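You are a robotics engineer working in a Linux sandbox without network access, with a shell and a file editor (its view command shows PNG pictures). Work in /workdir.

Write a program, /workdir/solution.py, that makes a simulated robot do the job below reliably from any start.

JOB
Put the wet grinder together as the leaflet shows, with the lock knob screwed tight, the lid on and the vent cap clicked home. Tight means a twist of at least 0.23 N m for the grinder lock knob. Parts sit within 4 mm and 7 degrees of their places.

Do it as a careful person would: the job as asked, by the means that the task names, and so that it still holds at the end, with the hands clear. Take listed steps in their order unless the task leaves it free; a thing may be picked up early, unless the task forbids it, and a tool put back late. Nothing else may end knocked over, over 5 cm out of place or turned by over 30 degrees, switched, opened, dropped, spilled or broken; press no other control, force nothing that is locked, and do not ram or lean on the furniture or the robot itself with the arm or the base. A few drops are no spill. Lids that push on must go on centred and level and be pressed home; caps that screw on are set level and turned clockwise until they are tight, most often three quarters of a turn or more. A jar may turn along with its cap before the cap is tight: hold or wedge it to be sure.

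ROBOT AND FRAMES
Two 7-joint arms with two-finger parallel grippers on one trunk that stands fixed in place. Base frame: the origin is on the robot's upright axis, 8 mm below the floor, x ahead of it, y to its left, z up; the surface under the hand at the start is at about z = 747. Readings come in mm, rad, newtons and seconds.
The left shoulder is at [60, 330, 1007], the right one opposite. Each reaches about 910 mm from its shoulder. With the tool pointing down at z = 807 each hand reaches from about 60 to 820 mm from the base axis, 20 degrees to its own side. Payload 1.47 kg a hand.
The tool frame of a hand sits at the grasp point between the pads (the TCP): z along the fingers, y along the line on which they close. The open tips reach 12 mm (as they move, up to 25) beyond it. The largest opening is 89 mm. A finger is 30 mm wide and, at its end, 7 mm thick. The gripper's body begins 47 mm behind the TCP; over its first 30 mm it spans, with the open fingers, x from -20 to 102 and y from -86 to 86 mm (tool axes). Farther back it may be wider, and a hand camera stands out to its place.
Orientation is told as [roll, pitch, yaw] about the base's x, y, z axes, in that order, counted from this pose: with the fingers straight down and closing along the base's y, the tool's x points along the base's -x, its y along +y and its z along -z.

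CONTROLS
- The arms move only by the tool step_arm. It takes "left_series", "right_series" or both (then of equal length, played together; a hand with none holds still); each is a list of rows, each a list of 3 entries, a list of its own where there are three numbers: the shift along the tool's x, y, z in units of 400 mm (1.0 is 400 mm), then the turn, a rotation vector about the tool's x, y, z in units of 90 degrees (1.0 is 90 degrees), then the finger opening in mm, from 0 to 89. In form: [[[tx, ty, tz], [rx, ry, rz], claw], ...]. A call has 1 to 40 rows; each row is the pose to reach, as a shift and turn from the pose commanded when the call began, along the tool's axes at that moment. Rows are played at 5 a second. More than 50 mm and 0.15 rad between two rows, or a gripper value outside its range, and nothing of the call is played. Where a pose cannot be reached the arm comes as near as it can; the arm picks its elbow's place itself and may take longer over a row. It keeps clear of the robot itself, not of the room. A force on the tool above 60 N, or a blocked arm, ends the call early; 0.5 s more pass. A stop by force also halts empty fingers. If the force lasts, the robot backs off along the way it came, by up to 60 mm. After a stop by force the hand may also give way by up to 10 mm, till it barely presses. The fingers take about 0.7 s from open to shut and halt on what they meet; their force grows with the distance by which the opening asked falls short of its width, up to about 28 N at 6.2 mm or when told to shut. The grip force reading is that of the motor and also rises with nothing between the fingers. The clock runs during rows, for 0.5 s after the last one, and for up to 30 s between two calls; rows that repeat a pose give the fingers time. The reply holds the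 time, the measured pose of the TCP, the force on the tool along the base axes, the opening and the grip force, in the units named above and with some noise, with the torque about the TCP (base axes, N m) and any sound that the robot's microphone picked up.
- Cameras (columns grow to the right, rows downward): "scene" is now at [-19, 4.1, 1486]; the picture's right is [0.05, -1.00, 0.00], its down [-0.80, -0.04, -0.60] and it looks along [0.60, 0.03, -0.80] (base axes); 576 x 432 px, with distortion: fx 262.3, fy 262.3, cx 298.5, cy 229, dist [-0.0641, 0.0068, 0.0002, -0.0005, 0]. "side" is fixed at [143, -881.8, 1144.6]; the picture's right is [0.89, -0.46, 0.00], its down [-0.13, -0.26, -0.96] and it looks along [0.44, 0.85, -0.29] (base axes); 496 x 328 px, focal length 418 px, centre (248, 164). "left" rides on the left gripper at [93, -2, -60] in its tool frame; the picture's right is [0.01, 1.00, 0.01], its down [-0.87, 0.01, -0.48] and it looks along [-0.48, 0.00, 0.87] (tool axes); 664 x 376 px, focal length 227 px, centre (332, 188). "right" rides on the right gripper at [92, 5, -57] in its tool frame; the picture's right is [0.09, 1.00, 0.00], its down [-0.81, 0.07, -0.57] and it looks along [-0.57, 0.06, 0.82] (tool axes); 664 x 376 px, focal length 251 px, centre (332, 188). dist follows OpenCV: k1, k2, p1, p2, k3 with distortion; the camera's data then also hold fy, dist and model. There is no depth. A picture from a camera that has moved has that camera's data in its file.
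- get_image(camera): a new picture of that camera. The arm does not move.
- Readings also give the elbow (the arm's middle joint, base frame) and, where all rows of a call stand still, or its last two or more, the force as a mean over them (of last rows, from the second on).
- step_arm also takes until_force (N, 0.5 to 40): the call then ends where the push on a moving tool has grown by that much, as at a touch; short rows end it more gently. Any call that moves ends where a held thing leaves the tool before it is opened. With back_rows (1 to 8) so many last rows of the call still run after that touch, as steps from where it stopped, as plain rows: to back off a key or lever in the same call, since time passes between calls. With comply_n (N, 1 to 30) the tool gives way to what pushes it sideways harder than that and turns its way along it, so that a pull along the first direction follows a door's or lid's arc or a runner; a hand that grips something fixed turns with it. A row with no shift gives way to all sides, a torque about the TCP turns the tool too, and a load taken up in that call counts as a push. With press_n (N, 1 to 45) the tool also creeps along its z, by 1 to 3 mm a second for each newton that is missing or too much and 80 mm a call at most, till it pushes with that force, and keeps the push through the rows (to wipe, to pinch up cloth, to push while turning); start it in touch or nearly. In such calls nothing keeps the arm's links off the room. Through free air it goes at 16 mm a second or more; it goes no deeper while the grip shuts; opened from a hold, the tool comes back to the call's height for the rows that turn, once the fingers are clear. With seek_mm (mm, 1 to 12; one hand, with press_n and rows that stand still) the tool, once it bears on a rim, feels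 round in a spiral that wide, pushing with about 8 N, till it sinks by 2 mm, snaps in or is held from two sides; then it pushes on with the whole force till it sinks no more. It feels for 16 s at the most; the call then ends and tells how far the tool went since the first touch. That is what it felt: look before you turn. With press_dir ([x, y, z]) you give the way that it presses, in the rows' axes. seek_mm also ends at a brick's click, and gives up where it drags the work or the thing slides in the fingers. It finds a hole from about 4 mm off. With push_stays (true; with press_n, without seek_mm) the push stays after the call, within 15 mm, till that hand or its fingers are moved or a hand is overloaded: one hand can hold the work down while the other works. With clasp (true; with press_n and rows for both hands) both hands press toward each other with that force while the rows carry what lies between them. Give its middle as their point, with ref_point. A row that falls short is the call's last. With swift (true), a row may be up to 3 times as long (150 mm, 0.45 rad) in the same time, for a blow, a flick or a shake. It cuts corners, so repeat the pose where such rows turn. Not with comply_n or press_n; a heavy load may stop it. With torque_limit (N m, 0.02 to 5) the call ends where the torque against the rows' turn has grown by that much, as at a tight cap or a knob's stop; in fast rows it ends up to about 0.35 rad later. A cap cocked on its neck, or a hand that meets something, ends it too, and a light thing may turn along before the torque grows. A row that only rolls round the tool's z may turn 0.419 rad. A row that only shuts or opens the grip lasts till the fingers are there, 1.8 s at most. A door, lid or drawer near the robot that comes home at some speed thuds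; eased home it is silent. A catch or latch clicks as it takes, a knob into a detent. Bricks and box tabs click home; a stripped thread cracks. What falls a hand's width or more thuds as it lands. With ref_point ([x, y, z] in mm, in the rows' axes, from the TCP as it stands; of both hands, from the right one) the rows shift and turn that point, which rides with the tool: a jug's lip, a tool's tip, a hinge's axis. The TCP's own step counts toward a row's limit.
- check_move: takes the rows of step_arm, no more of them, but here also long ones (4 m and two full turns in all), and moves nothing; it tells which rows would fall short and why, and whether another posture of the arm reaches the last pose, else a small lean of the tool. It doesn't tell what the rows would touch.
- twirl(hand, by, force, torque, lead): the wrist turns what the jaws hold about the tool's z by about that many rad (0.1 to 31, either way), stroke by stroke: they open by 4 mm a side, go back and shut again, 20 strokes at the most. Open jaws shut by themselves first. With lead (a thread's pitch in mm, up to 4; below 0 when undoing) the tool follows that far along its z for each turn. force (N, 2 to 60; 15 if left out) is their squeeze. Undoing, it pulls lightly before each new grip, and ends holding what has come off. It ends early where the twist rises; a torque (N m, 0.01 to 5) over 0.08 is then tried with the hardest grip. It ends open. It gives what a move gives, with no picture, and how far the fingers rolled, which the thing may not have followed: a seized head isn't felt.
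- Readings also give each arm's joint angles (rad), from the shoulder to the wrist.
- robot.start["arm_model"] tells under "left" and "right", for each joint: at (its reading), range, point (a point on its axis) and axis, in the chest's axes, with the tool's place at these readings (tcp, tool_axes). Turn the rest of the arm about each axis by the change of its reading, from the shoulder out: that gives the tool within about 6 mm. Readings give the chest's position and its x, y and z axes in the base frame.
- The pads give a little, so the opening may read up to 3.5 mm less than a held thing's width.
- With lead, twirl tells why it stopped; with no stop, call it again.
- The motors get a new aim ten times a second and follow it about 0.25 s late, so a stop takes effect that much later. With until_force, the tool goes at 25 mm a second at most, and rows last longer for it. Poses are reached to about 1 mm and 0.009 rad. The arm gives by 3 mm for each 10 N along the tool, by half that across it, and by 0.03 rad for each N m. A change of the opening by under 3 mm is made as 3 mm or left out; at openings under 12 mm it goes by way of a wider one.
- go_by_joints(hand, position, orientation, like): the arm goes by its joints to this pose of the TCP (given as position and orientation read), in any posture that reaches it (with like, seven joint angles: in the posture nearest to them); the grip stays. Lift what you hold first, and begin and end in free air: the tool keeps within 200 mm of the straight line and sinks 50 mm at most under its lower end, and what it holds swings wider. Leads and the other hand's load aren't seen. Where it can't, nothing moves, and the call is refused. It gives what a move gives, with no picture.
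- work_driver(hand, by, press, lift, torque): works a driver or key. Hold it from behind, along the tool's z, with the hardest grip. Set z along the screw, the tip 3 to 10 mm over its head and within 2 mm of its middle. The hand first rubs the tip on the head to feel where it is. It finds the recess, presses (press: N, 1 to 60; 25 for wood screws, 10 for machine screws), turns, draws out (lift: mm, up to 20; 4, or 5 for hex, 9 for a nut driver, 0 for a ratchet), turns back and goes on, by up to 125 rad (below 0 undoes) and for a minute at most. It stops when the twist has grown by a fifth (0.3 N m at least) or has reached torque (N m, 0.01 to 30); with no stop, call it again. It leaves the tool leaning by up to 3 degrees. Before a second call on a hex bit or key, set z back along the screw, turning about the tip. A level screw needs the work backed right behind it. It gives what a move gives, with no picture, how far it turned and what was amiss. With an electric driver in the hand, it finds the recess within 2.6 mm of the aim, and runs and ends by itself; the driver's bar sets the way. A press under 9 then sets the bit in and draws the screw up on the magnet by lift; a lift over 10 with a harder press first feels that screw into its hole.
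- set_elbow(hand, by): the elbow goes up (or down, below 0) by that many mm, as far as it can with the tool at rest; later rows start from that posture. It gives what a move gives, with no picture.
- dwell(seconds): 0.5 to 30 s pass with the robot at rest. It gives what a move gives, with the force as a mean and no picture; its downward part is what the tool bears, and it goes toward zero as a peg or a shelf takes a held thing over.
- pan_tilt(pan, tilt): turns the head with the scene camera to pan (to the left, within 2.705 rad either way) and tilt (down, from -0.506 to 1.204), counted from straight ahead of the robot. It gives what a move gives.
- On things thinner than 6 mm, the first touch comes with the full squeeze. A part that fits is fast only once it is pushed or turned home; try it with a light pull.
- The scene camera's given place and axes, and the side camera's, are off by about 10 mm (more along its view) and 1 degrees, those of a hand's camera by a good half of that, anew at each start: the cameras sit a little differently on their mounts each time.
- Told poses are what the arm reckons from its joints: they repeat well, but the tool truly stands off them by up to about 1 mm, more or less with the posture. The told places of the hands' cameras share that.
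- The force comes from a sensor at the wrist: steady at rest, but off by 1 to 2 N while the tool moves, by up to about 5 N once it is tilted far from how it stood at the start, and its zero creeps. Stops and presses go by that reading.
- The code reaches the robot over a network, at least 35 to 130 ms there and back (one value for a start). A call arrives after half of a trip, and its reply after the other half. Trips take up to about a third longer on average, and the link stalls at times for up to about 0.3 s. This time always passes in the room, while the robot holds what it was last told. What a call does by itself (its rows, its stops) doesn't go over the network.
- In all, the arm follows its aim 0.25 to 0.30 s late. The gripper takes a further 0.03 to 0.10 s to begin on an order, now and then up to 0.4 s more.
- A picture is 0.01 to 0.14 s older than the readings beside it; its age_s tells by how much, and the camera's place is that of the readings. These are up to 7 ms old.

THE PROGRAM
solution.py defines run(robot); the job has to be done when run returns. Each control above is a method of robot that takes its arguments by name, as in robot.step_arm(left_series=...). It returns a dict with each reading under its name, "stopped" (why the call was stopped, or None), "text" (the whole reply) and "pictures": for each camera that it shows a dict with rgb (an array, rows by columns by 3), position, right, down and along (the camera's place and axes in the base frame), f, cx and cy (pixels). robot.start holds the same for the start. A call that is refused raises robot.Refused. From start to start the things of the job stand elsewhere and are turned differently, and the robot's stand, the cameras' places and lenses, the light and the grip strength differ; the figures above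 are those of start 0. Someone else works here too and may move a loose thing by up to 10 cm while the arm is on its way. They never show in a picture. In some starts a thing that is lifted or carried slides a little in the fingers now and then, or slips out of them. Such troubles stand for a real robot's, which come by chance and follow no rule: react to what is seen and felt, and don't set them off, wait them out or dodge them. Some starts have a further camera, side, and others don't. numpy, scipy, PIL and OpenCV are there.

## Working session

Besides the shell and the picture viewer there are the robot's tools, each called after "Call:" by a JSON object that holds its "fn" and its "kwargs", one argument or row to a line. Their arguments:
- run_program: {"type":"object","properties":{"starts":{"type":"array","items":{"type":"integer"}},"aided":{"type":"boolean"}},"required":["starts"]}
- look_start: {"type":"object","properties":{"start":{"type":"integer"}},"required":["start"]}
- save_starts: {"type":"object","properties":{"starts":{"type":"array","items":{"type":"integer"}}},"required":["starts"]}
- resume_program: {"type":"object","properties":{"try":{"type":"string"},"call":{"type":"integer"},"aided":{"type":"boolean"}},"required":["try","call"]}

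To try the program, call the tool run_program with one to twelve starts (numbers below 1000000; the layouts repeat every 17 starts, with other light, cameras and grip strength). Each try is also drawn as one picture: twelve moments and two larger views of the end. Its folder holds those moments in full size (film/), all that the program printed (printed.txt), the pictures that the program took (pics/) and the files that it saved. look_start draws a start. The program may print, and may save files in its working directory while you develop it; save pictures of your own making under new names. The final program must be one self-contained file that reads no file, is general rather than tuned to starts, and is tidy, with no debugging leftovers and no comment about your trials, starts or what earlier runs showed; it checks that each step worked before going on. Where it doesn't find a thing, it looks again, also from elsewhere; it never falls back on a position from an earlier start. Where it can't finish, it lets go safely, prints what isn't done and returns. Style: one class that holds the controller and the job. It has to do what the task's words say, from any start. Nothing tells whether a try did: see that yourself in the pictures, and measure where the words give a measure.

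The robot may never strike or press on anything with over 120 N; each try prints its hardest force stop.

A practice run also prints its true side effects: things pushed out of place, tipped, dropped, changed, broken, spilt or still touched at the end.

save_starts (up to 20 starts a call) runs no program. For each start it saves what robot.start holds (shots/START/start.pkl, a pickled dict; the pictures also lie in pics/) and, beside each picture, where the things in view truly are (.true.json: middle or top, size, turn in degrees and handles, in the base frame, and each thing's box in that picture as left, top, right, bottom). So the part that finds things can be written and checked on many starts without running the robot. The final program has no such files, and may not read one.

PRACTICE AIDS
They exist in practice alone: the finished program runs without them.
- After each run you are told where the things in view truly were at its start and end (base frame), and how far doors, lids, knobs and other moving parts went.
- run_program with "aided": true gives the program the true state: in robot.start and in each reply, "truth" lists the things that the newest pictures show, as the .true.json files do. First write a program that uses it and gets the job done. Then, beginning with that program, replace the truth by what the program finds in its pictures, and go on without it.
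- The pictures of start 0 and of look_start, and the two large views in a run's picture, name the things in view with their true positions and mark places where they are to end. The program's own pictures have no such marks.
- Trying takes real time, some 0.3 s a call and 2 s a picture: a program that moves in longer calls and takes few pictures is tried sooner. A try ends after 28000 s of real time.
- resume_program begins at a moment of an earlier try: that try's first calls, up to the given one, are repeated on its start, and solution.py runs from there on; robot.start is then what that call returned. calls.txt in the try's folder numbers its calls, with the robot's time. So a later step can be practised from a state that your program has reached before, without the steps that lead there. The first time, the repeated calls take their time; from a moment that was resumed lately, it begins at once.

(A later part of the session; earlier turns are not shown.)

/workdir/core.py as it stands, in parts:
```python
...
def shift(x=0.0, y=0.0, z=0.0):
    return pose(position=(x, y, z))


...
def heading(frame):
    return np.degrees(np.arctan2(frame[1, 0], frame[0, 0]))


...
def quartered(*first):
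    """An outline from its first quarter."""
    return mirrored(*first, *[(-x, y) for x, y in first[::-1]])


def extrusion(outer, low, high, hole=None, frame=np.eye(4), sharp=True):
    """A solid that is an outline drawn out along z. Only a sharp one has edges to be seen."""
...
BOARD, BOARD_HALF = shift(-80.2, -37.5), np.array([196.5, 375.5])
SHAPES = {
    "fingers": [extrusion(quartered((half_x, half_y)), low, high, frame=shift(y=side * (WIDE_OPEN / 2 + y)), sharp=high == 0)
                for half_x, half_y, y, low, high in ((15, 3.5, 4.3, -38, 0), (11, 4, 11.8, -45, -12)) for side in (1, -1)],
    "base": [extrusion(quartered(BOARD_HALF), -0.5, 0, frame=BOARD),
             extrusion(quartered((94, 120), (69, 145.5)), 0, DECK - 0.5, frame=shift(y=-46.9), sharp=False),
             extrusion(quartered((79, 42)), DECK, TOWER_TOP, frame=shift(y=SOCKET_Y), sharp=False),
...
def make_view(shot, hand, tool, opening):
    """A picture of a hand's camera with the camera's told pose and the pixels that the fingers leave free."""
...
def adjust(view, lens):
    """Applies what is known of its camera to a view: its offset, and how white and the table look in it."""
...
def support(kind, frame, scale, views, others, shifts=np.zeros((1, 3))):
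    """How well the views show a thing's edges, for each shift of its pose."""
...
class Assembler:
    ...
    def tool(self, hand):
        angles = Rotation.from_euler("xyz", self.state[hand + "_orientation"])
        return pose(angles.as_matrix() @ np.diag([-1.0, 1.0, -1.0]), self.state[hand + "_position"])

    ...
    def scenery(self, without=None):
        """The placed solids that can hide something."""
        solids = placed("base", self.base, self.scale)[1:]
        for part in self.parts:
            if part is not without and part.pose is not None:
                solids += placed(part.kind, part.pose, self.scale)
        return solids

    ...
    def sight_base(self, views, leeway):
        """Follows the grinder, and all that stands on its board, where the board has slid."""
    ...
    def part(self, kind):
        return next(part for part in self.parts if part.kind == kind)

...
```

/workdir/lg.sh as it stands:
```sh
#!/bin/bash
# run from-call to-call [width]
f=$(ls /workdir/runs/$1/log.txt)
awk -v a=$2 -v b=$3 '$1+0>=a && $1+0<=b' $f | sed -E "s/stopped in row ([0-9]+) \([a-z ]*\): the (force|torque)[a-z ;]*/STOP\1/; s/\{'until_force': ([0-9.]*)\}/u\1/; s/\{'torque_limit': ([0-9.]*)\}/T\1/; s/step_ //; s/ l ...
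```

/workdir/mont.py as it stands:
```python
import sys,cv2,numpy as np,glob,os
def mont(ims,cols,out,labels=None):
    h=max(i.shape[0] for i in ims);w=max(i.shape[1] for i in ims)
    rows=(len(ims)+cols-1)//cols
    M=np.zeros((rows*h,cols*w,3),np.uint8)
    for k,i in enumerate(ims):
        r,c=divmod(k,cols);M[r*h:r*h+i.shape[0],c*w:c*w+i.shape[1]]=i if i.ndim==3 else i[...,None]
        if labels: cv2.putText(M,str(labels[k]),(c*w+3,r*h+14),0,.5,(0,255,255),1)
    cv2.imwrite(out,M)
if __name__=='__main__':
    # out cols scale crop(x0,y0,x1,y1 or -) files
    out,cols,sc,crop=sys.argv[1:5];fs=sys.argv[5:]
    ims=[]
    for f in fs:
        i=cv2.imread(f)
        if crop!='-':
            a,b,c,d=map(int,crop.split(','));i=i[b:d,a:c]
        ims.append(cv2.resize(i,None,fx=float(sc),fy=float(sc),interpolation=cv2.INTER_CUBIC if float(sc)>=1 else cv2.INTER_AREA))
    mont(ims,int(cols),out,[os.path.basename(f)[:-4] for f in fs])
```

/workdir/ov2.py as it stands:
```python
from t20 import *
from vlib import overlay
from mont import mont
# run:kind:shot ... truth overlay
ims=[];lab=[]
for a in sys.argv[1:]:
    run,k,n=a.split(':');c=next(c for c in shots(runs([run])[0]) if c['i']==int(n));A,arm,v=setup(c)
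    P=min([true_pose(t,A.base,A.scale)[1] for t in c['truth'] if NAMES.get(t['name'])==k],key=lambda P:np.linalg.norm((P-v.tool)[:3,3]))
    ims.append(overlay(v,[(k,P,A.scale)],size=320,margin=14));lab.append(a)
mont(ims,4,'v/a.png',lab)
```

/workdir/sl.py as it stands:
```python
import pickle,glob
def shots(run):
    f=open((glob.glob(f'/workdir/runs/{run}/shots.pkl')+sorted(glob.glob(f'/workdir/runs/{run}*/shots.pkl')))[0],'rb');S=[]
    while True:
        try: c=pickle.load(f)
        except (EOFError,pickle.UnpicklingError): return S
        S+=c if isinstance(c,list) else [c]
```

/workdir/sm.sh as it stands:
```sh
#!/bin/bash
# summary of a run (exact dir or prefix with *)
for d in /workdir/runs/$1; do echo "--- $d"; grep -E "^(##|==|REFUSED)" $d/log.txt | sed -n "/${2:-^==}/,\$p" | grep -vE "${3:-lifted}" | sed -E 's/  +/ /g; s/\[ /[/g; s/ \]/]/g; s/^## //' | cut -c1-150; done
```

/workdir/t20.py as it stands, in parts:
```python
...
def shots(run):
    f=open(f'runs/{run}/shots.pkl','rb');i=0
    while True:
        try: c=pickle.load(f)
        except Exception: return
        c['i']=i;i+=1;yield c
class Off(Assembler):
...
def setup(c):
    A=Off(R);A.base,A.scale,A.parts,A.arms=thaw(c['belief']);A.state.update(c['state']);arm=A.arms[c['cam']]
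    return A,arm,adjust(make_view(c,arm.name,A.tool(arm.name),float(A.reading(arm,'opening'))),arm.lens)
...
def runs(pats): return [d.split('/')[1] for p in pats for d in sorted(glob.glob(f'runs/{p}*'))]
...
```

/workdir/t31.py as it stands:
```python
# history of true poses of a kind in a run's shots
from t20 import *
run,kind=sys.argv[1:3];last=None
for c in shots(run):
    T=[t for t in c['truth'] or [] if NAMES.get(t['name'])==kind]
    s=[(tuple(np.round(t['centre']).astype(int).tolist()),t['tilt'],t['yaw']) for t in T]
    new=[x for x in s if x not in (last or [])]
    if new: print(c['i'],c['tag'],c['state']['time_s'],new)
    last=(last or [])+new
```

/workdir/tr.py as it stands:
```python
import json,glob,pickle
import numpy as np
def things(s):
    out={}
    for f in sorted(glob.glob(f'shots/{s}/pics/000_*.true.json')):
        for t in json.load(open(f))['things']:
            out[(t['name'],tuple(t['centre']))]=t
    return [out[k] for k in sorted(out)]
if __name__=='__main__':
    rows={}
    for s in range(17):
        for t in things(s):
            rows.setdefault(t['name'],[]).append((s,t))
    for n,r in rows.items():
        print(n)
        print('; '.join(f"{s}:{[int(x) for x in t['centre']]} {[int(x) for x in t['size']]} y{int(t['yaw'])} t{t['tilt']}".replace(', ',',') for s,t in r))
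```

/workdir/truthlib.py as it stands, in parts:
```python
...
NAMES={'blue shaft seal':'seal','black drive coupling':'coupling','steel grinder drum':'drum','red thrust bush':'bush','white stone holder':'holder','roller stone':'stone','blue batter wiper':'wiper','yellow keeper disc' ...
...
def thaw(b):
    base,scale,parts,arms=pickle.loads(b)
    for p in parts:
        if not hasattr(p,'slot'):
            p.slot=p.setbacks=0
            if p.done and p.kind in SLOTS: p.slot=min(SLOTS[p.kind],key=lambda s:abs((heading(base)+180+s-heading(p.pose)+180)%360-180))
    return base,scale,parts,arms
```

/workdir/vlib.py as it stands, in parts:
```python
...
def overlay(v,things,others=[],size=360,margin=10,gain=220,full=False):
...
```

```bash
cd /workdir && grep -o "^[0-9]* .*'heard': [^}]*" runs/02[0-6]*/log.txt | sed -E "s/ [0-9.]+ step_.*'heard'//" | awk -F: '{k=$3; c[k]++; if(c[k]<8) print}' | cut -c1-160; for r in 3 9 12 13; do n=$(grep -m1 "vent hover" runs/026_start$r/log.txt | cut -d' ' -f2); echo start $r; ./lg.sh 026_start$r $((n+2)) $((n+9)) 170; grep -E "vent (lowered|pushed)|seated vent" runs/026_start$r/log.txt | head -3 | sed -E 's/  +/ /g'; done; python t31.py 026_start2 vent | tail -3; python t31.py 026_start3 vent | tail -2
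```

```text
runs/024_start0/log.txt:1055: 'snap'
runs/025_start10/log.txt:527: 'snap'
runs/025_start14/log.txt:639: 'snap'
runs/026_start12/log.txt:1102: 'snap', 'stops so far': '2, the hardest at 77 N'
runs/026_start13/log.txt:574: 'snap'
runs/026_start3/log.txt:585: 'snap'
start 3
579 r [ 649.7 -103.7 907.1] az 29 10 0 F [0.7,-0.1,0.5] [0.11,-0.01,0.03] o 47.5 23.1 u3 
580 r [ 649.6 -103.8 906. ] az 28 10 0 F [0.5,0.1,1.0] [0.02,0.04,0.03] o 47.5 23.4 u3 STOP3
581 r [ 649.9 -103.7 906. ] az 28 10 0 F [0.0,-0.3,3.3] [0.03,0.07,0.03] o 47.5 23.4 
582 r [ 650.1 -103.6 905.9] az 28 10 0 F [-0.3,-0.4,6.7] [0.0,0.08,0.03] o 47.5 23.7 
583 r [ 650.3 -103.6 905.9] az 29 10 -0 F [-3.3,-0.9,11.7] [-0.02,0.15,0.03] o 47.5 23.1 
584 r [ 650.2 -103.6 905.7] az 28 11 0 F [-4.2,-1.6,16.2] [0.01,0.18,0.04] o 47.5 22.9 
585 r [ 649.6 -103.6 905. ] az 29 11 0 F [-5.9,-2.6,20.4] [-0.01,0.25,0.04] o 47.5 23.4 {'heard': 'snap'}
586 r [ 649.8 -103.5 905.1] az 29 10 0 F [3.2,0.5,0.4] [0.08,-0.08,0.04] o 47.5 23.1 
## 586 vent lowered True -1.8/0 r az 29 lean 10 roll 0 [ 0.1 -144.4 135.5] err [-1.1 0.1 -2.1] tilt 0 yaw 47.0
## 593 p74 seated vent 0.31 [ 0. -145.4 138.7] t 0.1 moved [0. 0.1 1.5] err [-1.4 -0.7 1.2] tilt 0
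start 9
554 l [ 583.8 -103.9 919.7] az -47 10 0 F [-0.3,0.8,0.0] [-0.05,0.0,-0.02] o 48.0 24.5 u3 STOP5
555 l [ 583.7 -104. 919.7] az -47 10 0 F [-0.4,0.5,1.9] [0.02,0.02,-0.01] o 48.0 25.0 
556 l [ 584.2 -104. 918.8] az -47 10 -0 F [-0.1,0.8,4.2] [0.07,0.0,-0.01] o 48.0 24.4 
557 l [ 584.1 -101.9 912.9] az -47 10 -0 F [-2.3,4.1,4.9] [0.07,0.01,-0.03] o 48.0 24.5 
558 l [ 584.2 -101.9 912.8] az -47 10 -0 F [-5.5,6.5,14.2] [0.1,0.12,-0.03] o 48.0 24.1 
559 l [ 584.1 -101.8 912.8] az -47 11 -0 F [-4.8,5.7,18.2] [0.07,0.08,-0.03] o 48.0 24.9 
560 l [ 584.1 -101.8 912.6] az -47 11 -0 F [-5.0,5.8,19.1] [0.07,0.09,-0.03] o 48.0 24.2 
561 l [ 583.7 -101.2 913.2] az -47 10 0 F [0.3,0.0,0.2] [-0.08,-0.02,-0.03] o 48.0 24.1 
## 561 vent lowered True -1.5/0 l az -47 lean 10 roll 0 [ 0.1 -143.4 136.4] err [-0.2 -0.4 -2.1] tilt 1 yaw 148.0
## 569 p68 seated vent 0.31 [ 0. -145.4 137.8] t 0.0 moved [0. 0.1 0.6] err [-0.3 -1.3 0.4] tilt 0
## 582 vent pushed 1.8 [ -0. -145.5 139. ] err [-0.3 -1.4 1.6] tilt 0 yaw 147.0
start 12
1060 r [594.5 -93.8 914.4] az 21 10 0 F [1.1,-1.4,-0.8] [0.18,0.15,0.04] o 48.0 24.7 u3 STOP5{'stops so far': '2,the hardest at 77 N'}
1061 r [594.8 -93.6 914.3] az 21 10 0 F [0.7,-1.5,1.3] [0.21,0.11,0.05] o 48.0 25.0 {'stops so far': '2,the hardest at 77 N'}
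1062 r [595.6 -93.4 914.4] az 21 10 0 F [1.1,-1.6,4.8] [0.06,0.04,0.03] o 48.0 24.9 {'stops so far': '2,the hardest at 77 N'}
1063 r [595.9 -93.3 914.3] az 21 10 0 F [-1.9,-2.5,10.1] [0.07,0.06,0.02] o 48.0 24.7 {'stops so far': '2,the hardest at 77 N'}
1064 r [595.4 -93.3 912.1] az 21 10 0 F [-3.1,-2.8,12.8] [-0.07,0.03,-0.01] o 48.0 25.8 {'stops so far': '2,the hardest at 77 N'}
1065 r [595.7 -93.5 911.2] az 21 11 0 F [-6.6,-4.6,20.1] [-0.06,0.11,0.05] o 48.0 25.1 {'stops so far': '2,the hardest at 77 N'}
1066 r [595.9 -93.7 910.7] az 21 11 0 F [-4.4,-4.5,21.2] [0.05,0.18,0.05] o 48.0 25.5 {'stops so far': '2,the hardest at 77 N'}
1067 r [596.1 -93.7 910.7] az 21 11 -0 F [-2.1,-3.8,20.7] [0.07,0.21,0.05] o 48.0 25.0 {'stops so far': '2,the hardest at 77 N'}
## 1069 vent lowered True 2.8/0 r az 21 lean 10 roll -0 [ 1.1 -145.2 140.2] err [-0.5 0.3 -1.8] tilt 11 yaw -133.0
## 1077 p96 seated vent 0.21 [ 0. -145.5 138.6] t 0.1 moved [0. 0. 1.5] err [-2.6 -0.8 -3.4] tilt 13
## 1089 vent pushed 3.5 [ 0. -145.5 140.6] err [-4.6 -1.9 -0.4] tilt 12 yaw -133.0
start 13
569 r [687.4 -64.7 922. ] az 24 15 -0 F [0.5,-0.2,-0.1] [0.02,0.1,0.0] o 45.6 24.7 u3 STOP5
570 r [687.3 -64.7 922. ] az 24 15 -0 F [-0.1,-0.3,2.5] [-0.03,0.18,0.0] o 45.6 24.1 
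571 r [687.3 -64.3 921.7] az 24 15 0 F [-1.4,-1.3,6.1] [-0.03,0.25,0.02] o 45.6 24.4 
572 r [688. -63.9 919.4] az 24 15 0 F [-0.4,0.3,7.0] [0.06,0.23,-0.01] o 45.6 24.5 
573 r [687.1 -64.3 916.5] az 24 15 0 F [-4.7,-1.4,11.3] [-0.02,0.18,-0.02] o 45.6 24.5 
574 r [686.4 -64.4 915. ] az 24 16 0 F [-7.3,-2.5,17.2] [-0.04,0.24,-0.02] o 45.6 24.8 {'heard': 'snap'}
575 r [686.6 -64.3 914.9] az 24 15 0 F [0.6,0.1,0.2] [0.08,-0.02,0.0] o 45.6 24.4 
576 r [686.6 -64.3 915. ] az 24 15 0 F [0.7,0.2,-0.3] [-0.04,0.06,-0.02] o 52.7 0.1 
## 575 vent lowered True -1.4/0 r az 24 lean 15 roll 0 [ -0.8 -145.1 135.7] err [ 0.2 0.4 -0.9] tilt 0 yaw -93.0
## 582 p74 seated vent 0.34 [ -0.1 -145.4 136.9] t 0.0 moved [-0.2 0.1 -0.3] err [ 0.5 -0.5 0.2] tilt 0
71 vent 923.2 [((589, -85, 936), 0, -139.0)]
72 vent 947.3 [((623, -73, 884), 0, -139.0)]
77 vent 1078.9 [((623, -73, 884), 0, -140.0)]
73 vent 887.5 [((620, -120, 934), 0, 47.0)]
74 vent 911.1 [((652, -103, 882), 0, 47.0)]
```

```bash
cd /workdir && sed -i 's/runs(\[run\])\[0\]/run/' ov2.py && python ov2.py 026_start1:holder:44 026_start1:holder:60 026_start1:holder:66 026_start8:holder:69; ./sm.sh 026_start1 "== .* stone" "lifted|base base|sight stone|sight wiper|find" | cut -c1-140 | head -40
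```

```text
--- /workdir/runs/026_start1
== 277 stone sim 435.6 real 825 calls 603
299 p44 held stone 0.11 [0.1 45. 245.8] t 17.8 moved [-0.1 -1.3 -0.4] err [0.2 -1.3 -1.1] tilt 90 yaw -93.3 167.0
299 p44 sight holder 0.0 [5.1 -4.5 136.9] t 0.0 err [4.5 -4.2 -1.] tilt 0 yaw 95.6 87.0
299 SETBACK the holder is not where it was
333 p50 held stone 0.26 [0.3 -79.5 246.2] t 12.0 moved [0. 0.3 -0.1] err [0.2 0.7 -0.8] tilt 90 yaw 86.7 -4.0
333 p50 sight holder 0.42 [0.1 0.2 136.9] t 0.0 err [-0.4 0. -1.] tilt 0 yaw 86.7 87.0
335 stone hover [0.1 -46.1 217.6] err [0.6 0.7 -0.7] tilt 90 yaw -4.0
338 stone lowered True 18.0/18 r az 87 lean 5 roll 12 [0.2 -46.5 146.3] err [0.7 0.3 -1.2] tilt 90 yaw -4.0
352 stone pushed -1.2 [0.2 -46.3 128.1] err [-4.2 -1.5 -2.3] tilt 90 yaw -1.0
== 353 stone sim 607.1 real 1110 calls 804
370 p53 held stone 0.17 [-0.2 78.6 248.3] t 18.0 moved [-0.1 -1.3 2.] err [0. -2.1 0.4] tilt 90 yaw -93.4 178.0
370 p53 sight holder 0.37 [1.5 -0.6 136.9] t 0.0 err [0.8 0. -1.] tilt 0 yaw 89.0 89.0
372 stone hover [-0.4 45.6 217.8] err [0.7 -1.7 0.6] tilt 90 yaw -178.0
378 stone lowered True 24.0/24 l az -91 lean 0 roll -18 [-0.6 44.2 154.] err [0.5 -2.2 -0.1] tilt 90 yaw -179.0
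391 stone pushed -3.2 [-0.5 45.9 126.2] err [-6.3 2.6 -4.3] tilt 90 yaw 168.0
== 392 wiper sim 674.5 real 1277 calls 964
410 p56 held wiper 0.42 [-80.7 -4.1 247.6] t 0.3 moved [-0.1 -0. 0.] err [0.9 0.4 -2.3] tilt 1 yaw -1.4 179.0
410 p56 sight holder 0.43 [0.7 -0.6 136.9] t 0.0 err [0.3 0.5 -1.] tilt 0 yaw 82.3 82.0
412 wiper hover [-47.1 3.2 219.1] err [0.5 0.4 -1.1] tilt 1 yaw 173.0
416 wiper lowered True 0.4/0 r az -8 lean 15 roll -0 [-46.9 3.2 133.] err [0.8 0.4 -1.1] tilt 1 yaw 173.0
424 p57 seated wiper 0.3 [-47.6 3.1 133.3] t 0.1 moved [-0.1 0.1 0.8] err [0.1 -0.7 -0.8] tilt 2 yaw -8.4 172.0
== 424 wiper sim 721.9 real 1351 calls 1034
442 wiper pivoted [-245. -206. 31.5] err [-0.8 0.2 -1.3] tilt 0 yaw -3.0
449 p60 held wiper 0.2 [51.6 -4.7 219.] t 0.2 moved [2.1 -0.3 0.1] err [0.1 0.1 -1.2] tilt 0 yaw 172.4 -8.0
449 p60 sight holder 0.0 [0.4 5.2 136.9] t 0.0 err [1.3 6.4 -1.] tilt 0 yaw 82.3 82.0
449 SETBACK the holder is not where it was
487 p66 held wiper 0.12 [47.4 -4. 220.3] t 0.3 moved [-1.5 0.2 1.2] err [0.9 -0.2 0.1] tilt 0 yaw 172.4 -8.0
487 p66 sight holder 0.08 [-2.7 -3. 136.9] t 0.0 err [-2.2 -0.5 -1.] tilt 0 yaw 75.7 82.0
487 SETBACK the holder is not where it was
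532 p74 held wiper 0.16 [49.2 -4.3 218.5] t 0.1 moved [-0. -0. -0.5] err [2.8 0.4 -1.8] tilt 0 yaw 172.6 -7.0
532 p74 sight holder 0.01 [-9.5 -0.8 136.9] t 0.0 err [-9.6 1.1 -1.] tilt 0 yaw 82.9 82.0
532 SETBACK the holder is not where it was
```

View /workdir/v/a.png

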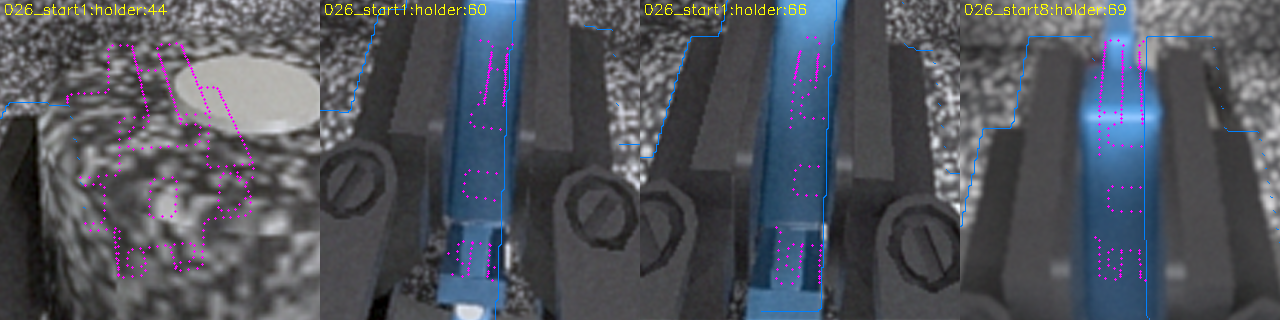

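```bash
cd /workdir && ./sm.sh 026_start12 "== .* lid" "lifted" | cut -c1-140 | tail -9; n=$(grep "lid hover" runs/026_start12/log.txt | tail -1| cut -d' ' -f2); ./lg.sh 026_start12 $n $((n+12)) 110; for r in 3 13; do ./sm.sh 026_start$r "== .* lid" "lifted|sight" | cut -c1-140 | tail -6; done; ./sm.sh 026_start12 "== .* bush" "lifted|sight" | sed '/== .* holder/,$d' | cut -c1-130
```

```text
1123 p102 find w0.28 next[(0.27, 0.23)] lid 0.23 [4.8 -404.5 21.6] t 0.0 err [-0.4 0.9 0.] tilt 0
1127 p103 sight lid 0.25 [5.3 -404.8 21.6] t 0.0 err [0.1 0.7 0.] tilt 0
1130 p104 sight lid 0.24 [5.6 -404.7 21.6] t 0.0 err [0.4 0.8 0.] tilt 0
1139 p105 held lid 0.18 [-17.2 -29.4 290.5] t 0.1 moved [-0.1 -0.2 -0.] err [0.3 -0.2 0.1] tilt 0
1139 p105 base base 0.41 [-1. -1.7 0.] t 0.0
1141 lid hover [-0.3 -0.4 261.8] err [-0.4 0.5 0.5] tilt 0 yaw -115.0
1152 lid lowered True 2.0/0 r az 66 lean 30 roll 0 [0.9 1.7 187.1] err [0.6 1.8 -2.5] tilt 3 yaw -110.0
1159 p106 base base 0.47 [-2.5 -3.9 0.] t 0.0
1159 p106 seated lid 0.15 [0. 0. 180.1] t 0.1 moved [0. 0. -5.1] err [-2.2 -4.3 -9.7] tilt 3
1141 r [ 580.5 58.1 1048.5] az 66 30 0 F [0.5,-1.1,-1.9] [0.18,0.03,0.08] o 52.4 24.3 {'stops so far': '2,the 
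1142 r [ 580.7 58.5 1010.3] az 66 30 0 F [0.5,-1.2,-1.9] [0.2,0.03,0.07] o 52.4 24.7 u3 {'stops so far': '2,th
1143 r [ 580.8 58.4 1003.4] az 66 30 0 F [0.4,-1.3,-1.7] [0.18,0.03,0.07] o 52.4 25.2 u3 {'stops so far': '2,t
1144 r [580.7 58.4 977.6] az 66 30 0 F [0.5,-1.2,-1.6] [0.19,0.01,0.06] o 52.4 24.8 u3 {'stops so far': '2,the
1145 r [580.3 58. 975.2] az 66 30 0 F [0.5,-1.1,-1.8] [0.19,0.03,0.07] o 52.4 25.1 u3 STOP5{'stops so far': '2
1146 r [580.7 58.1 974.8] az 66 30 0 F [0.4,-0.8,1.2] [0.15,-0.09,0.07] o 52.4 24.7 {'stops so far': '2,the ha
1147 r [581.1 58.6 974.1] az 66 30 0 F [-1.3,-1.6,5.1] [0.19,0.14,-0.09] o 52.4 24.5 {'stops so far': '2,the h
1148 r [581.1 58.9 973.1] az 66 31 0 F [0.1,-0.5,6.1] [0.22,0.05,-0.24] o 52.4 24.8 {'stops so far': '2,the ha
1149 r [581.2 59.3 971.6] az 66 31 0 F [0.3,0.1,6.8] [0.32,0.03,-0.12] o 52.4 25.2 {'stops so far': '2,the har
1150 r [581.2 59.5 971.4] az 65 31 0 F [-1.8,-1.7,9.3] [0.28,0.11,-0.28] o 52.4 24.4 {'stops so far': '2,the h
1151 r [581.5 59.9 971.4] az 66 31 0 F [0.2,0.0,7.9] [0.27,0.08,-0.17] o 51.9 24.5 {'stops so far': '2,the har
1152 r [581.4 60.1 971.5] az 66 30 0 F [0.6,-0.8,-0.2] [0.3,-0.08,0.01] o 51.9 24.4 {'stops so far': '2,the ha
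1153 r [582.2 60.2 971.6] az 66 30 0 F [0.4,-1.3,-1.0] [0.21,0.02,0.08] o 58.4 0.1 {'stops so far': '2,the har
610 p77 held lid 0.14 [-29.7 -17.6 291.1] t 0.2 moved [0.2 0.1 -0.7] err [-0.2 0.4 -0.6] tilt 0
610 p77 base base 0.48 [-0.1 0.9 0.] t 0.0
612 lid hover [-0.1 -0.1 262.3] err [0.2 0.3 -0.8] tilt 0 yaw -116.0
624 lid lowered True -0.4/0 r az 29 lean 30 roll 0 [1.4 1.2 184.6] err [-0.3 0.5 -2.4] tilt 0 yaw -113.0
632 p78 base base 0.44 [-0.3 0.1 0.] t 0.0
632 p78 seated lid 0.17 [0.1 0.3 182.7] t 0.2 moved [0.1 0.3 -2.3] err [-1.9 -0.2 -4.2] tilt 0
598 p77 held lid 0.21 [-30.3 -19.1 292.8] t 0.3 moved [-0. -0. 0.4] err [0.2 0.2 0.5] tilt 0
598 p77 base base 0.54 [0.9 0.9 0.] t 0.0
600 lid hover [-0.3 0.2 262.3] err [-0.1 0.7 0.5] tilt 0 yaw 168.0
611 lid lowered True -0.4/0 r az 39 lean 30 roll -0 [0.6 -0.1 184.5] err [0.9 1.6 -0.9] tilt 0 yaw 167.0
619 p78 base base 0.57 [-0.4 0.1 0.] t 0.0
619 p78 seated lid 0.23 [0.1 0.1 183.3] t 0.1 moved [0.1 0.2 -1.7] err [-0. 1.7 -2.1] tilt 0
--- /workdir/runs/026_start12
== 195 bush sim 312.4 real 681 calls 499
212 p28 held bush 0.37 [16.9 29.5 267.8] t 0.0 moved [-0.1 -0.4 -1.2] err [-0.4 -0.2 -0.4] tilt 0
212 p28 base base 0.33 [0.2 3. 0.] t 0.0
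214 bush hover [0.2 0.4 240.2] err [-0.5 -0.7 0.2] tilt 0 yaw 95.0
258 bush lowered False 50.9/21 l az -114 lean 40 roll -0 [-0.1 -1. 152.9] err [0.4 -1.2 -0.7] tilt 1 yaw 95.0
262 p29 held bush 0.4 [16.8 26.3 268.] t 0.2 moved [0. 0.1 -0.1] err [-0.2 -0.4 -0.1] tilt 1
262 p29 base base 0.34 [-0.7 1. 0.] t 0.0
264 bush hover [-0.2 -0.2 240.] err [0.4 -0.4 0.] tilt 1 yaw 95.0
307 bush lowered False 50.7/21 l az -114 lean 40 roll -0 [0.9 -1.8 152.7] err [0.7 -0.9 -0.9] tilt 1 yaw 95.0
308 SETBACK the bush sticks above its place
325 p32 base base 0.6 [0.3 6.8 0.] t 0.0
325 p32 find w0.63 next[(0.63, 0.11)] bush 0.64 [-121.8 378.5 -5.6] t 0.0 err [1. 0.6 0.9] tilt 0
340 p35 held bush 0.4 [-0. 33.5 269.1] t 0.2 moved [0. -0.4 -0.1] err [0.6 -0.9 -0.] tilt 0
340 p35 base base 0.33 [0.7 -3.2 -0.] t 0.0
342 bush hover [-0.1 0.3 240.] err [0.1 -0.1 1.] tilt 0 yaw -5.0
385 bush lowered False 51.2/21 l az -84 lean 40 roll 0 [0.4 -1. 153.6] err [0.7 -0.4 -0.] tilt 0 yaw -7.0
389 p36 held bush 0.41 [-0.8 36.1 268.5] t 0.2 moved [0. -0.1 -0.5] err [0.6 -0.5 -0.6] tilt 0
389 p36 base base 0.33 [-0. -1. 0.] t 0.0
391 bush hover [0.1 0.2 239.6] err [0.4 -0.3 -0.3] tilt 0 yaw -7.0
435 bush lowered False 50.8/21 l az -84 lean 40 roll -0 [0.6 -1. 152.6] err [0.1 -0.5 -1.] tilt 0 yaw -7.0
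436 SETBACK the bush sticks above its place
453 p39 base base 0.6 [-0.4 4.1 0.] t 0.0
453 p39 find w0.64 next[(0.64, 0.15)] bush 0.64 [-121.5 378.5 -5.6] t 0.0 err [1.4 0.4 0.9] tilt 0
469 p42 held bush 0.39 [-16.7 -28.5 268.2] t 0.1 moved [-0.1 -0.2 -0.7] err [0.4 0.7 0.] tilt 0
469 p42 base base 0.33 [-0.2 -2. -0.] t 0.0
471 bush hover [-0. -0.4 239.6] err [0.5 0.2 -0.4] tilt 0 yaw -67.0
505 bush lowered True 21.0/21 l az 66 lean 40 roll -0 [-2.8 -1.7 124.4] err [0.8 0.5 -0.1] tilt 1 yaw -68.0
513 p43 base base 0.29 [-3.3 -2.4 0.] t 0.0
513 p43 seated bush 0.28 [0. 0. 104.5] t 0.0 moved [0. 0. 0.5] err [0.4 -0.2 0.4] tilt 0
```

```bash
cd /workdir && cat > t33.py <<'E'
# base error after sight_base in saved shots (truth: the base's own centre)
from t20 import *
def axis_true(c,A):
    T={NAMES.get(t['name'],t['name']):t for t in c['truth']}
    for k in('coupling','seal','bush','holder','drum'):
        if k in T and np.linalg.norm((T[k]['centre']-A.base[:3,3])[:2])<12 and A.part(k).done: return np.array(T[k]['centre'][:2]),k
    return None,None
if __name__=='__main__':
  for run in sys.argv[1:]:
    for c in shots(run):
        if c['tag'] not in('drum','bush','holder','vent','lid'): continue
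        A=Off(R);A.base,A.scale,A.parts,A.arms=thaw(c['belief']);p,k=axis_true(c,A)
        if p is not None: print(c['i'],c['tag'],k,p.round(1),'belief err',(A.base[:2,3]-p).round(1),round(heading(A.base),1))
E
python t33.py 026_start12 | awk '{k=$4 $5 $8 $9 $10} k!=l{print} {l=k}'; python ov2.py 026_start12:drum:28 026_start12:drum:35 026_start12:drum:43 026_start12:lid:106
```

```text
21 drum coupling [579.  57.] belief err [ 0.9 -0.8] 5.9
26 bush coupling [579.  57.] belief err [ 5.5 -5.3] 5.9
29 bush coupling [579.  57.] belief err [ 5.4 -2.1] 5.9
30 bush coupling [579.  56.] belief err [ 4.6 -0.2] 5.9
33 bush coupling [579.  56.] belief err [4.2 6.7] 5.9
36 bush coupling [579.  57.] belief err [5.2 2.6] 6.0
37 bush coupling [579.  57.] belief err [5.3 1.5] 6.0
40 bush coupling [579.  57.] belief err [4.5 5.7] 6.0
43 bush coupling [579.  57.] belief err [4.5 3.6] 6.0
44 holder coupling [579.  57.] belief err [1.4 0.8] 6.0
48 holder coupling [579.  57.] belief err [0.7 0.9] 6.0
92 vent coupling [579.  57.] belief err [ 0.7 -0.3] 6.0
96 vent coupling [579.  57.] belief err [ 1.7 -1.1] 6.0
97 vent coupling [580.  57.] belief err [-0.3 -1.8] 6.0
98 vent coupling [580.  57.] belief err [-0.3 -1.7] 6.0
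99 lid coupling [580.  57.] belief err [-0.3 -1.1] 6.0
103 lid coupling [580.  57.] belief err [2.7 5.8] 6.1
106 lid coupling [580.  57.] belief err [1.9 4. ] 6.1
```

View /workdir/v/a.png

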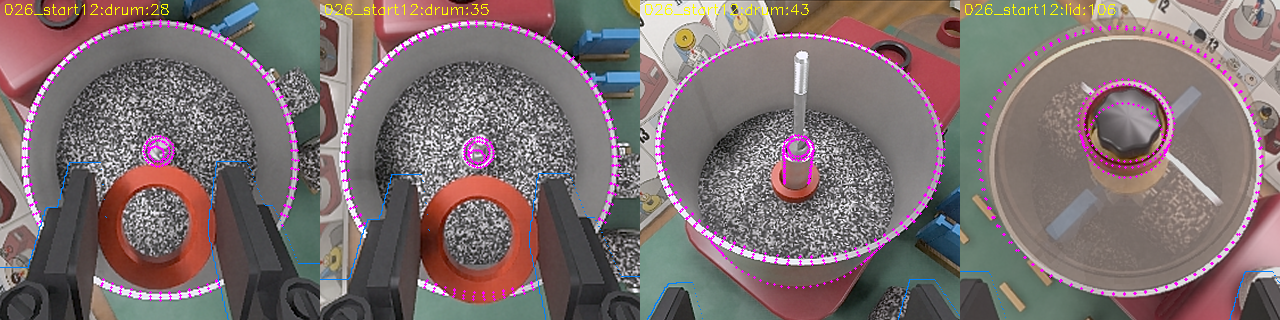

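```bash
cd /workdir && sed -n '/^def support/,/^def nearest_edges/p' src/b_vision.py; sed -n '/^def drawn/,/^def support/p' src/b_vision.py | head -70; grep -n -A7 '"base": \[' src/b_vision.py; cat > t34.py <<'E'
from t33 import *
from vlib import overlay
from mont import mont
ims=[];lab=[]
for a in sys.argv[1:]:
    run,ns=a.split(':');ns=[int(n) for n in ns.split(',')]
    C=[c for c in shots(run) if c['i'] in ns];S=[setup(c) for c in C];A=S[-1][0];V=[s[2] for s in S]
    p,_=axis_true(C[-1],A);print('before',(A.base[:2,3]-p).round(1));A.sight_base(V,10);print(a,A.last[0],(A.base[:2,3]-p).round(1))
    for v in V: ims.append(overlay(v,[('grinder' if A.part('drum').done else 'base',A.base,A.scale)],size=420,margin=0));lab.append(a)
mont(ims,3,'v/a.png',lab)
E
python t34.py 026_start12:25 026_start12:30,31,32
```

```text
def support(kind, frame, scale, views, others, shifts=np.zeros((1, 3))):
    """How well the views show a thing's edges, for each shift of its pose."""
    total, count = np.zeros(len(shifts)), np.full(len(shifts), 12.0)
    for view in views:
        points, _, normals = drawn(view, placed(kind, frame, scale), others)
        if len(points):
            pixels, (u, v) = project(view, points + shifts[:, None]), normals.T
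            total += (sample(cues(view, kind).grain, pixels) * np.c_[u * u - v * v, 2 * u * v]).sum((1, 2))
            count += sample(view.free, pixels).sum(1)
    return total / count


def nearest_edges(view, kind, pixels, normals, reach):
def drawn(view, solids, others):
    """The visible edge points of placed solids, their pixels, and the edges' normals in the picture."""
    points, directions = edges(solids, view.camera[:3, 3], others)
    pixels = project(view, points)
    return points, pixels, unit(project(view, points + 0.1 * directions) - pixels)[:, ::-1] * (1, -1)


def support(kind, frame, scale, views, others, shifts=np.zeros((1, 3))):
44:    "base": [extrusion(quartered(BOARD_HALF), -0.5, 0, frame=BOARD),
45-             extrusion(quartered((94, 120), (69, 145.5)), 0, DECK - 0.5, frame=shift(y=-46.9), sharp=False),
46-             extrusion(quartered((79, 42)), DECK, TOWER_TOP, frame=shift(y=SOCKET_Y), sharp=False),
47-             tube(56.5, DECK - 2, DECK + 0.8), tube(20.7, TOWER_TOP - 1, SOCKET_TOP, 16.2, frame=shift(y=SOCKET_Y)),
48-             tube(7.5, DECK, ROUND_TOP), extrusion(quartered((3.75, 6.6)), ROUND_TOP - 1, FLATS_TOP),
49-             tube(3.6, FLATS_TOP - 1, SHAFT_TOP)],
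50-    "seal": [tube(16.9, -5.65, 5.65, 8.4)],
51-    "coupling": [extrusion(ring(24.5, 12, 1.0), -8.5, 8.5, ring(8.4))],
before [ 0.9 -0.8]
026_start12:25 0.23236671005659773 [ 5.5 -5.3]
before [ 4.6 -0.2]
026_start12:30,31,32 0.5965684667933268 [4.2 6.7]
```

View /workdir/v/a.png

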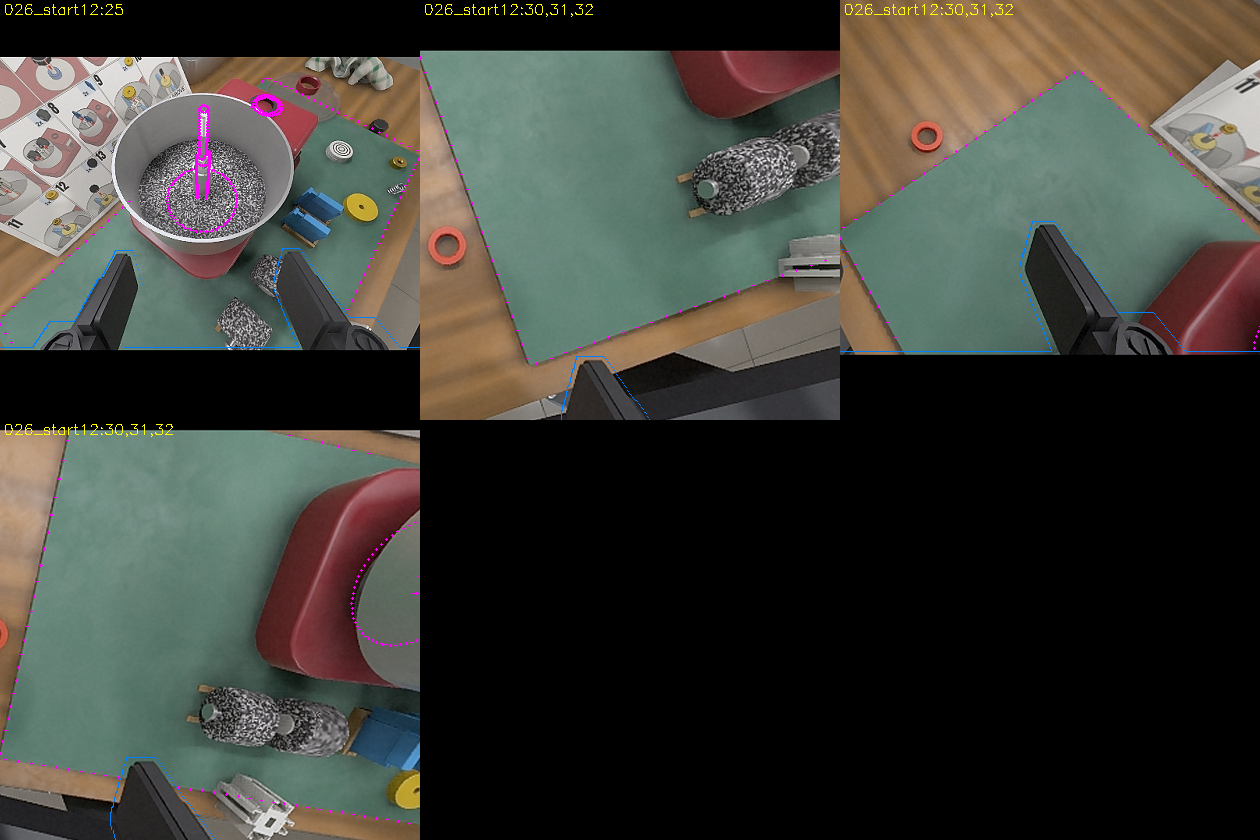

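```bash
cd /workdir && sed -n '/^def rough_base/,/^def calibrate/p' src/b_vision.py | head -60; grep -n '"drum"\|"base"\|BOARD' src/b_vision.py | cut -c1-170; cat > t35.py <<'E'
from t33 import *
import core
for run in runs(sys.argv[1:]):
    C=[c for c in shots(run) if c['i']<22];c=C[-1];A=setup(C[12])[0]
    V=[adjust(make_view(c,c['cam'],Off.tool(type('X',(),{'state':c['state']}),c['cam']),c['state'][c['cam']+'_opening']),A.arms[c['cam']].lens) for c in C[:12]]
    p,_=axis_true(c,setup(c)[0])
    out=[]
    for nm,sh in(('x+',(1,0)),('x-',(-1,0)),('y+',(0,1)),('y-',(0,-1))):
        h=np.where(np.array(sh)!=0,0.05,BOARD_HALF*0.9)
        core.SHAPES['grinder']=[extrusion(quartered(h),-0.1,0,frame=BOARD@shift(*(BOARD_HALF*sh)))]
        d=A.base[:3,:2]@sh;t=np.arange(-12,12.1,.5)
        s=support('grinder',A.base,A.scale,V,A.scenery(),t[:,None]*d);out.append(f'{nm} {t[s.argmax()]}')
    print(run,round(A.scale,3),None if p is None else (A.base[:2,3]-p).round(1),*out)
E
python t35.py 026 025
```

```text
def rough_base(views):
    """The grinder's frame from its white disc on the red housing and from the green board, or None."""
    points = map_points(ROUGH_BOARD + DECK)
    merit = ring_mean(colour_map("disc", views, points), 0, 54) * ring_mean(colour_map("housing", views, points), 62, 82)
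    if merit.max() < 0.25:
        return None
    frames = np.array([shift(*points.reshape(-1, 3)[merit.argmax()] - DECK * UP) @ turn("z", yaw) for yaw in range(360)])
    inside, outside = (colour_map("board", views, apply(frames, round_board(margin))) for margin in (-15, 35))
    return frames[(inside.mean(1) - outside.mean(1)).argmax()]


def fine_base(frame, views):
    """The grinder's support, frame and scale, fitted from a rough frame."""
    fits = [refine("base", frame, scale, views, [], (15, 15, 15, 0, 0, 5, 0.05), reaches=(12, 9, 7, 5, 3, 2, 1.5, 1.5))
            for scale in (0.98, 1.02, 1.06)]
    return max(((support("base", *fit, views, [])[0], *fit) for fit in fits), key=first)


def colour_at(views, points):
    """The usual colour of some points in the views of one camera."""
    pixels = [project(view, points) for view in views]
    return np.median(np.vstack([sample(view.raw, at)[sample(view.free, at) > 0.9] for view, at in zip(views, pixels)]), 0)


def fingertips(views):
    """Where the middle between the open fingertips appears, in the frame of the camera that took the views."""
    one = views[0]
    still = Record(rgb=np.max([view.rgb for view in views], 0), camera=inverse(one.tool) @ one.camera,
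                   focal=one.focal, centre=one.centre, free=np.ones_like(one.free), table=None, cues={})
    _, tips = match("fingers", [shift(z=tip_reach(WIDE_OPEN))], 1, [still], [],
                    lattice(np.eye(3), 10, 1.25), (9, 9, 9, 0, 0, 0, 0))
    return apply(inverse(still.camera), tips[:3, 3])[0]


def calibrate(views):
40:BOARD, BOARD_HALF = shift(-80.2, -37.5), np.array([196.5, 375.5])
44:    "base": [extrusion(quartered(BOARD_HALF), -0.5, 0, frame=BOARD),
52:    "drum": [tube(90, 46.8, 47.2, 86.2), tube(88.4, -46.1, 47, 86.4), tube(10.7, -46.1, 23.8, 7.7),
70:SHAPES["grinder"] = [*SHAPES["base"], tube(90, RIM_TOP - 0.2, RIM_TOP + 0.2, 86.2)]
74:    **dict.fromkeys(("base", "grinder", "fingers"), ((0, 0, 0), (9, 9, 9))),
80:    "drum": ((0, 0, -0.55), (0.17, 0.15, 0.8)),
322:    return apply(BOARD, extrusion(quartered(BOARD_HALF + margin), 0, 1).rim @ PLAN)
327:    points = map_points(ROUGH_BOARD + DECK)
338:    fits = [refine("base", frame, scale, views, [], (15, 15, 15, 0, 0, 5, 0.05), reaches=(12, 9, 7, 5, 3, 2, 1.5, 1.5))
340:    return max(((support("base", *fit, views, [])[0], *fit) for fit in fits), key=first)
026_start1 1.046 None x+ 0.5 x- 0.0 y+ -1.0 y- 0.0
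026_start11 1.009 [-0.7 -1.1] x+ 1.5 x- 0.5 y+ -0.5 y- -0.5
026_start12 1.03 [1.8 6. ] x+ 1.0 x- 0.5 y+ -0.5 y- -0.5
026_start13 0.983 None x+ 1.0 x- 0.0 y+ -0.5 y- 0.0
026_start15 1.01 None x+ 1.0 x- 0.0 y+ 0.0 y- -0.5
026_start2 0.997 [ 0.  -0.1] x+ 1.0 x- 0.0 y+ -0.5 y- -1.0
026_start3 1.012 [-1.3  0.6] x+ 0.5 x- 0.5 y+ 0.0 y- -0.5
026_start5 1.01 [0.7 0.1] x+ 1.0 x- 0.5 y+ 0.0 y- 0.0
026_start6 1.0 [-0.1 -0.7] x+ 0.0 x- 0.5 y+ -0.5 y- 0.0
026_start7 1.052 [ 0.7 -0.7] x+ 1.0 x- 0.5 y+ 0.0 y- -0.5
026_start8 1.06 [-0.8  0.9] x+ 0.5 x- 0.5 y+ -0.5 y- -0.5
026_start9 1.022 [-0.9 -1.2] x+ 1.0 x- 0.5 y+ -0.5 y- 0.0
025_start1 1.044 None x+ 0.5 x- 0.0 y+ -0.5 y- 0.0
025_start10 1.049 [-1.3  1.2] x+ 0.5 x- 0.5 y+ -0.5 y- 0.0
025_start14 1.045 None x+ 0.5 x- 0.5 y+ -0.5 y- 0.0
025_start2 0.996 [ 0.  -0.5] x+ 1.0 x- 0.0 y+ -0.5 y- -0.5
025_start3 1.013 None x+ 0.0 x- 0.5 y+ -0.5 y- -0.5
025_start7 1.052 [ 0.7 -0.5] x+ 1.0 x- 0.0 y+ 0.0 y- -0.5
```

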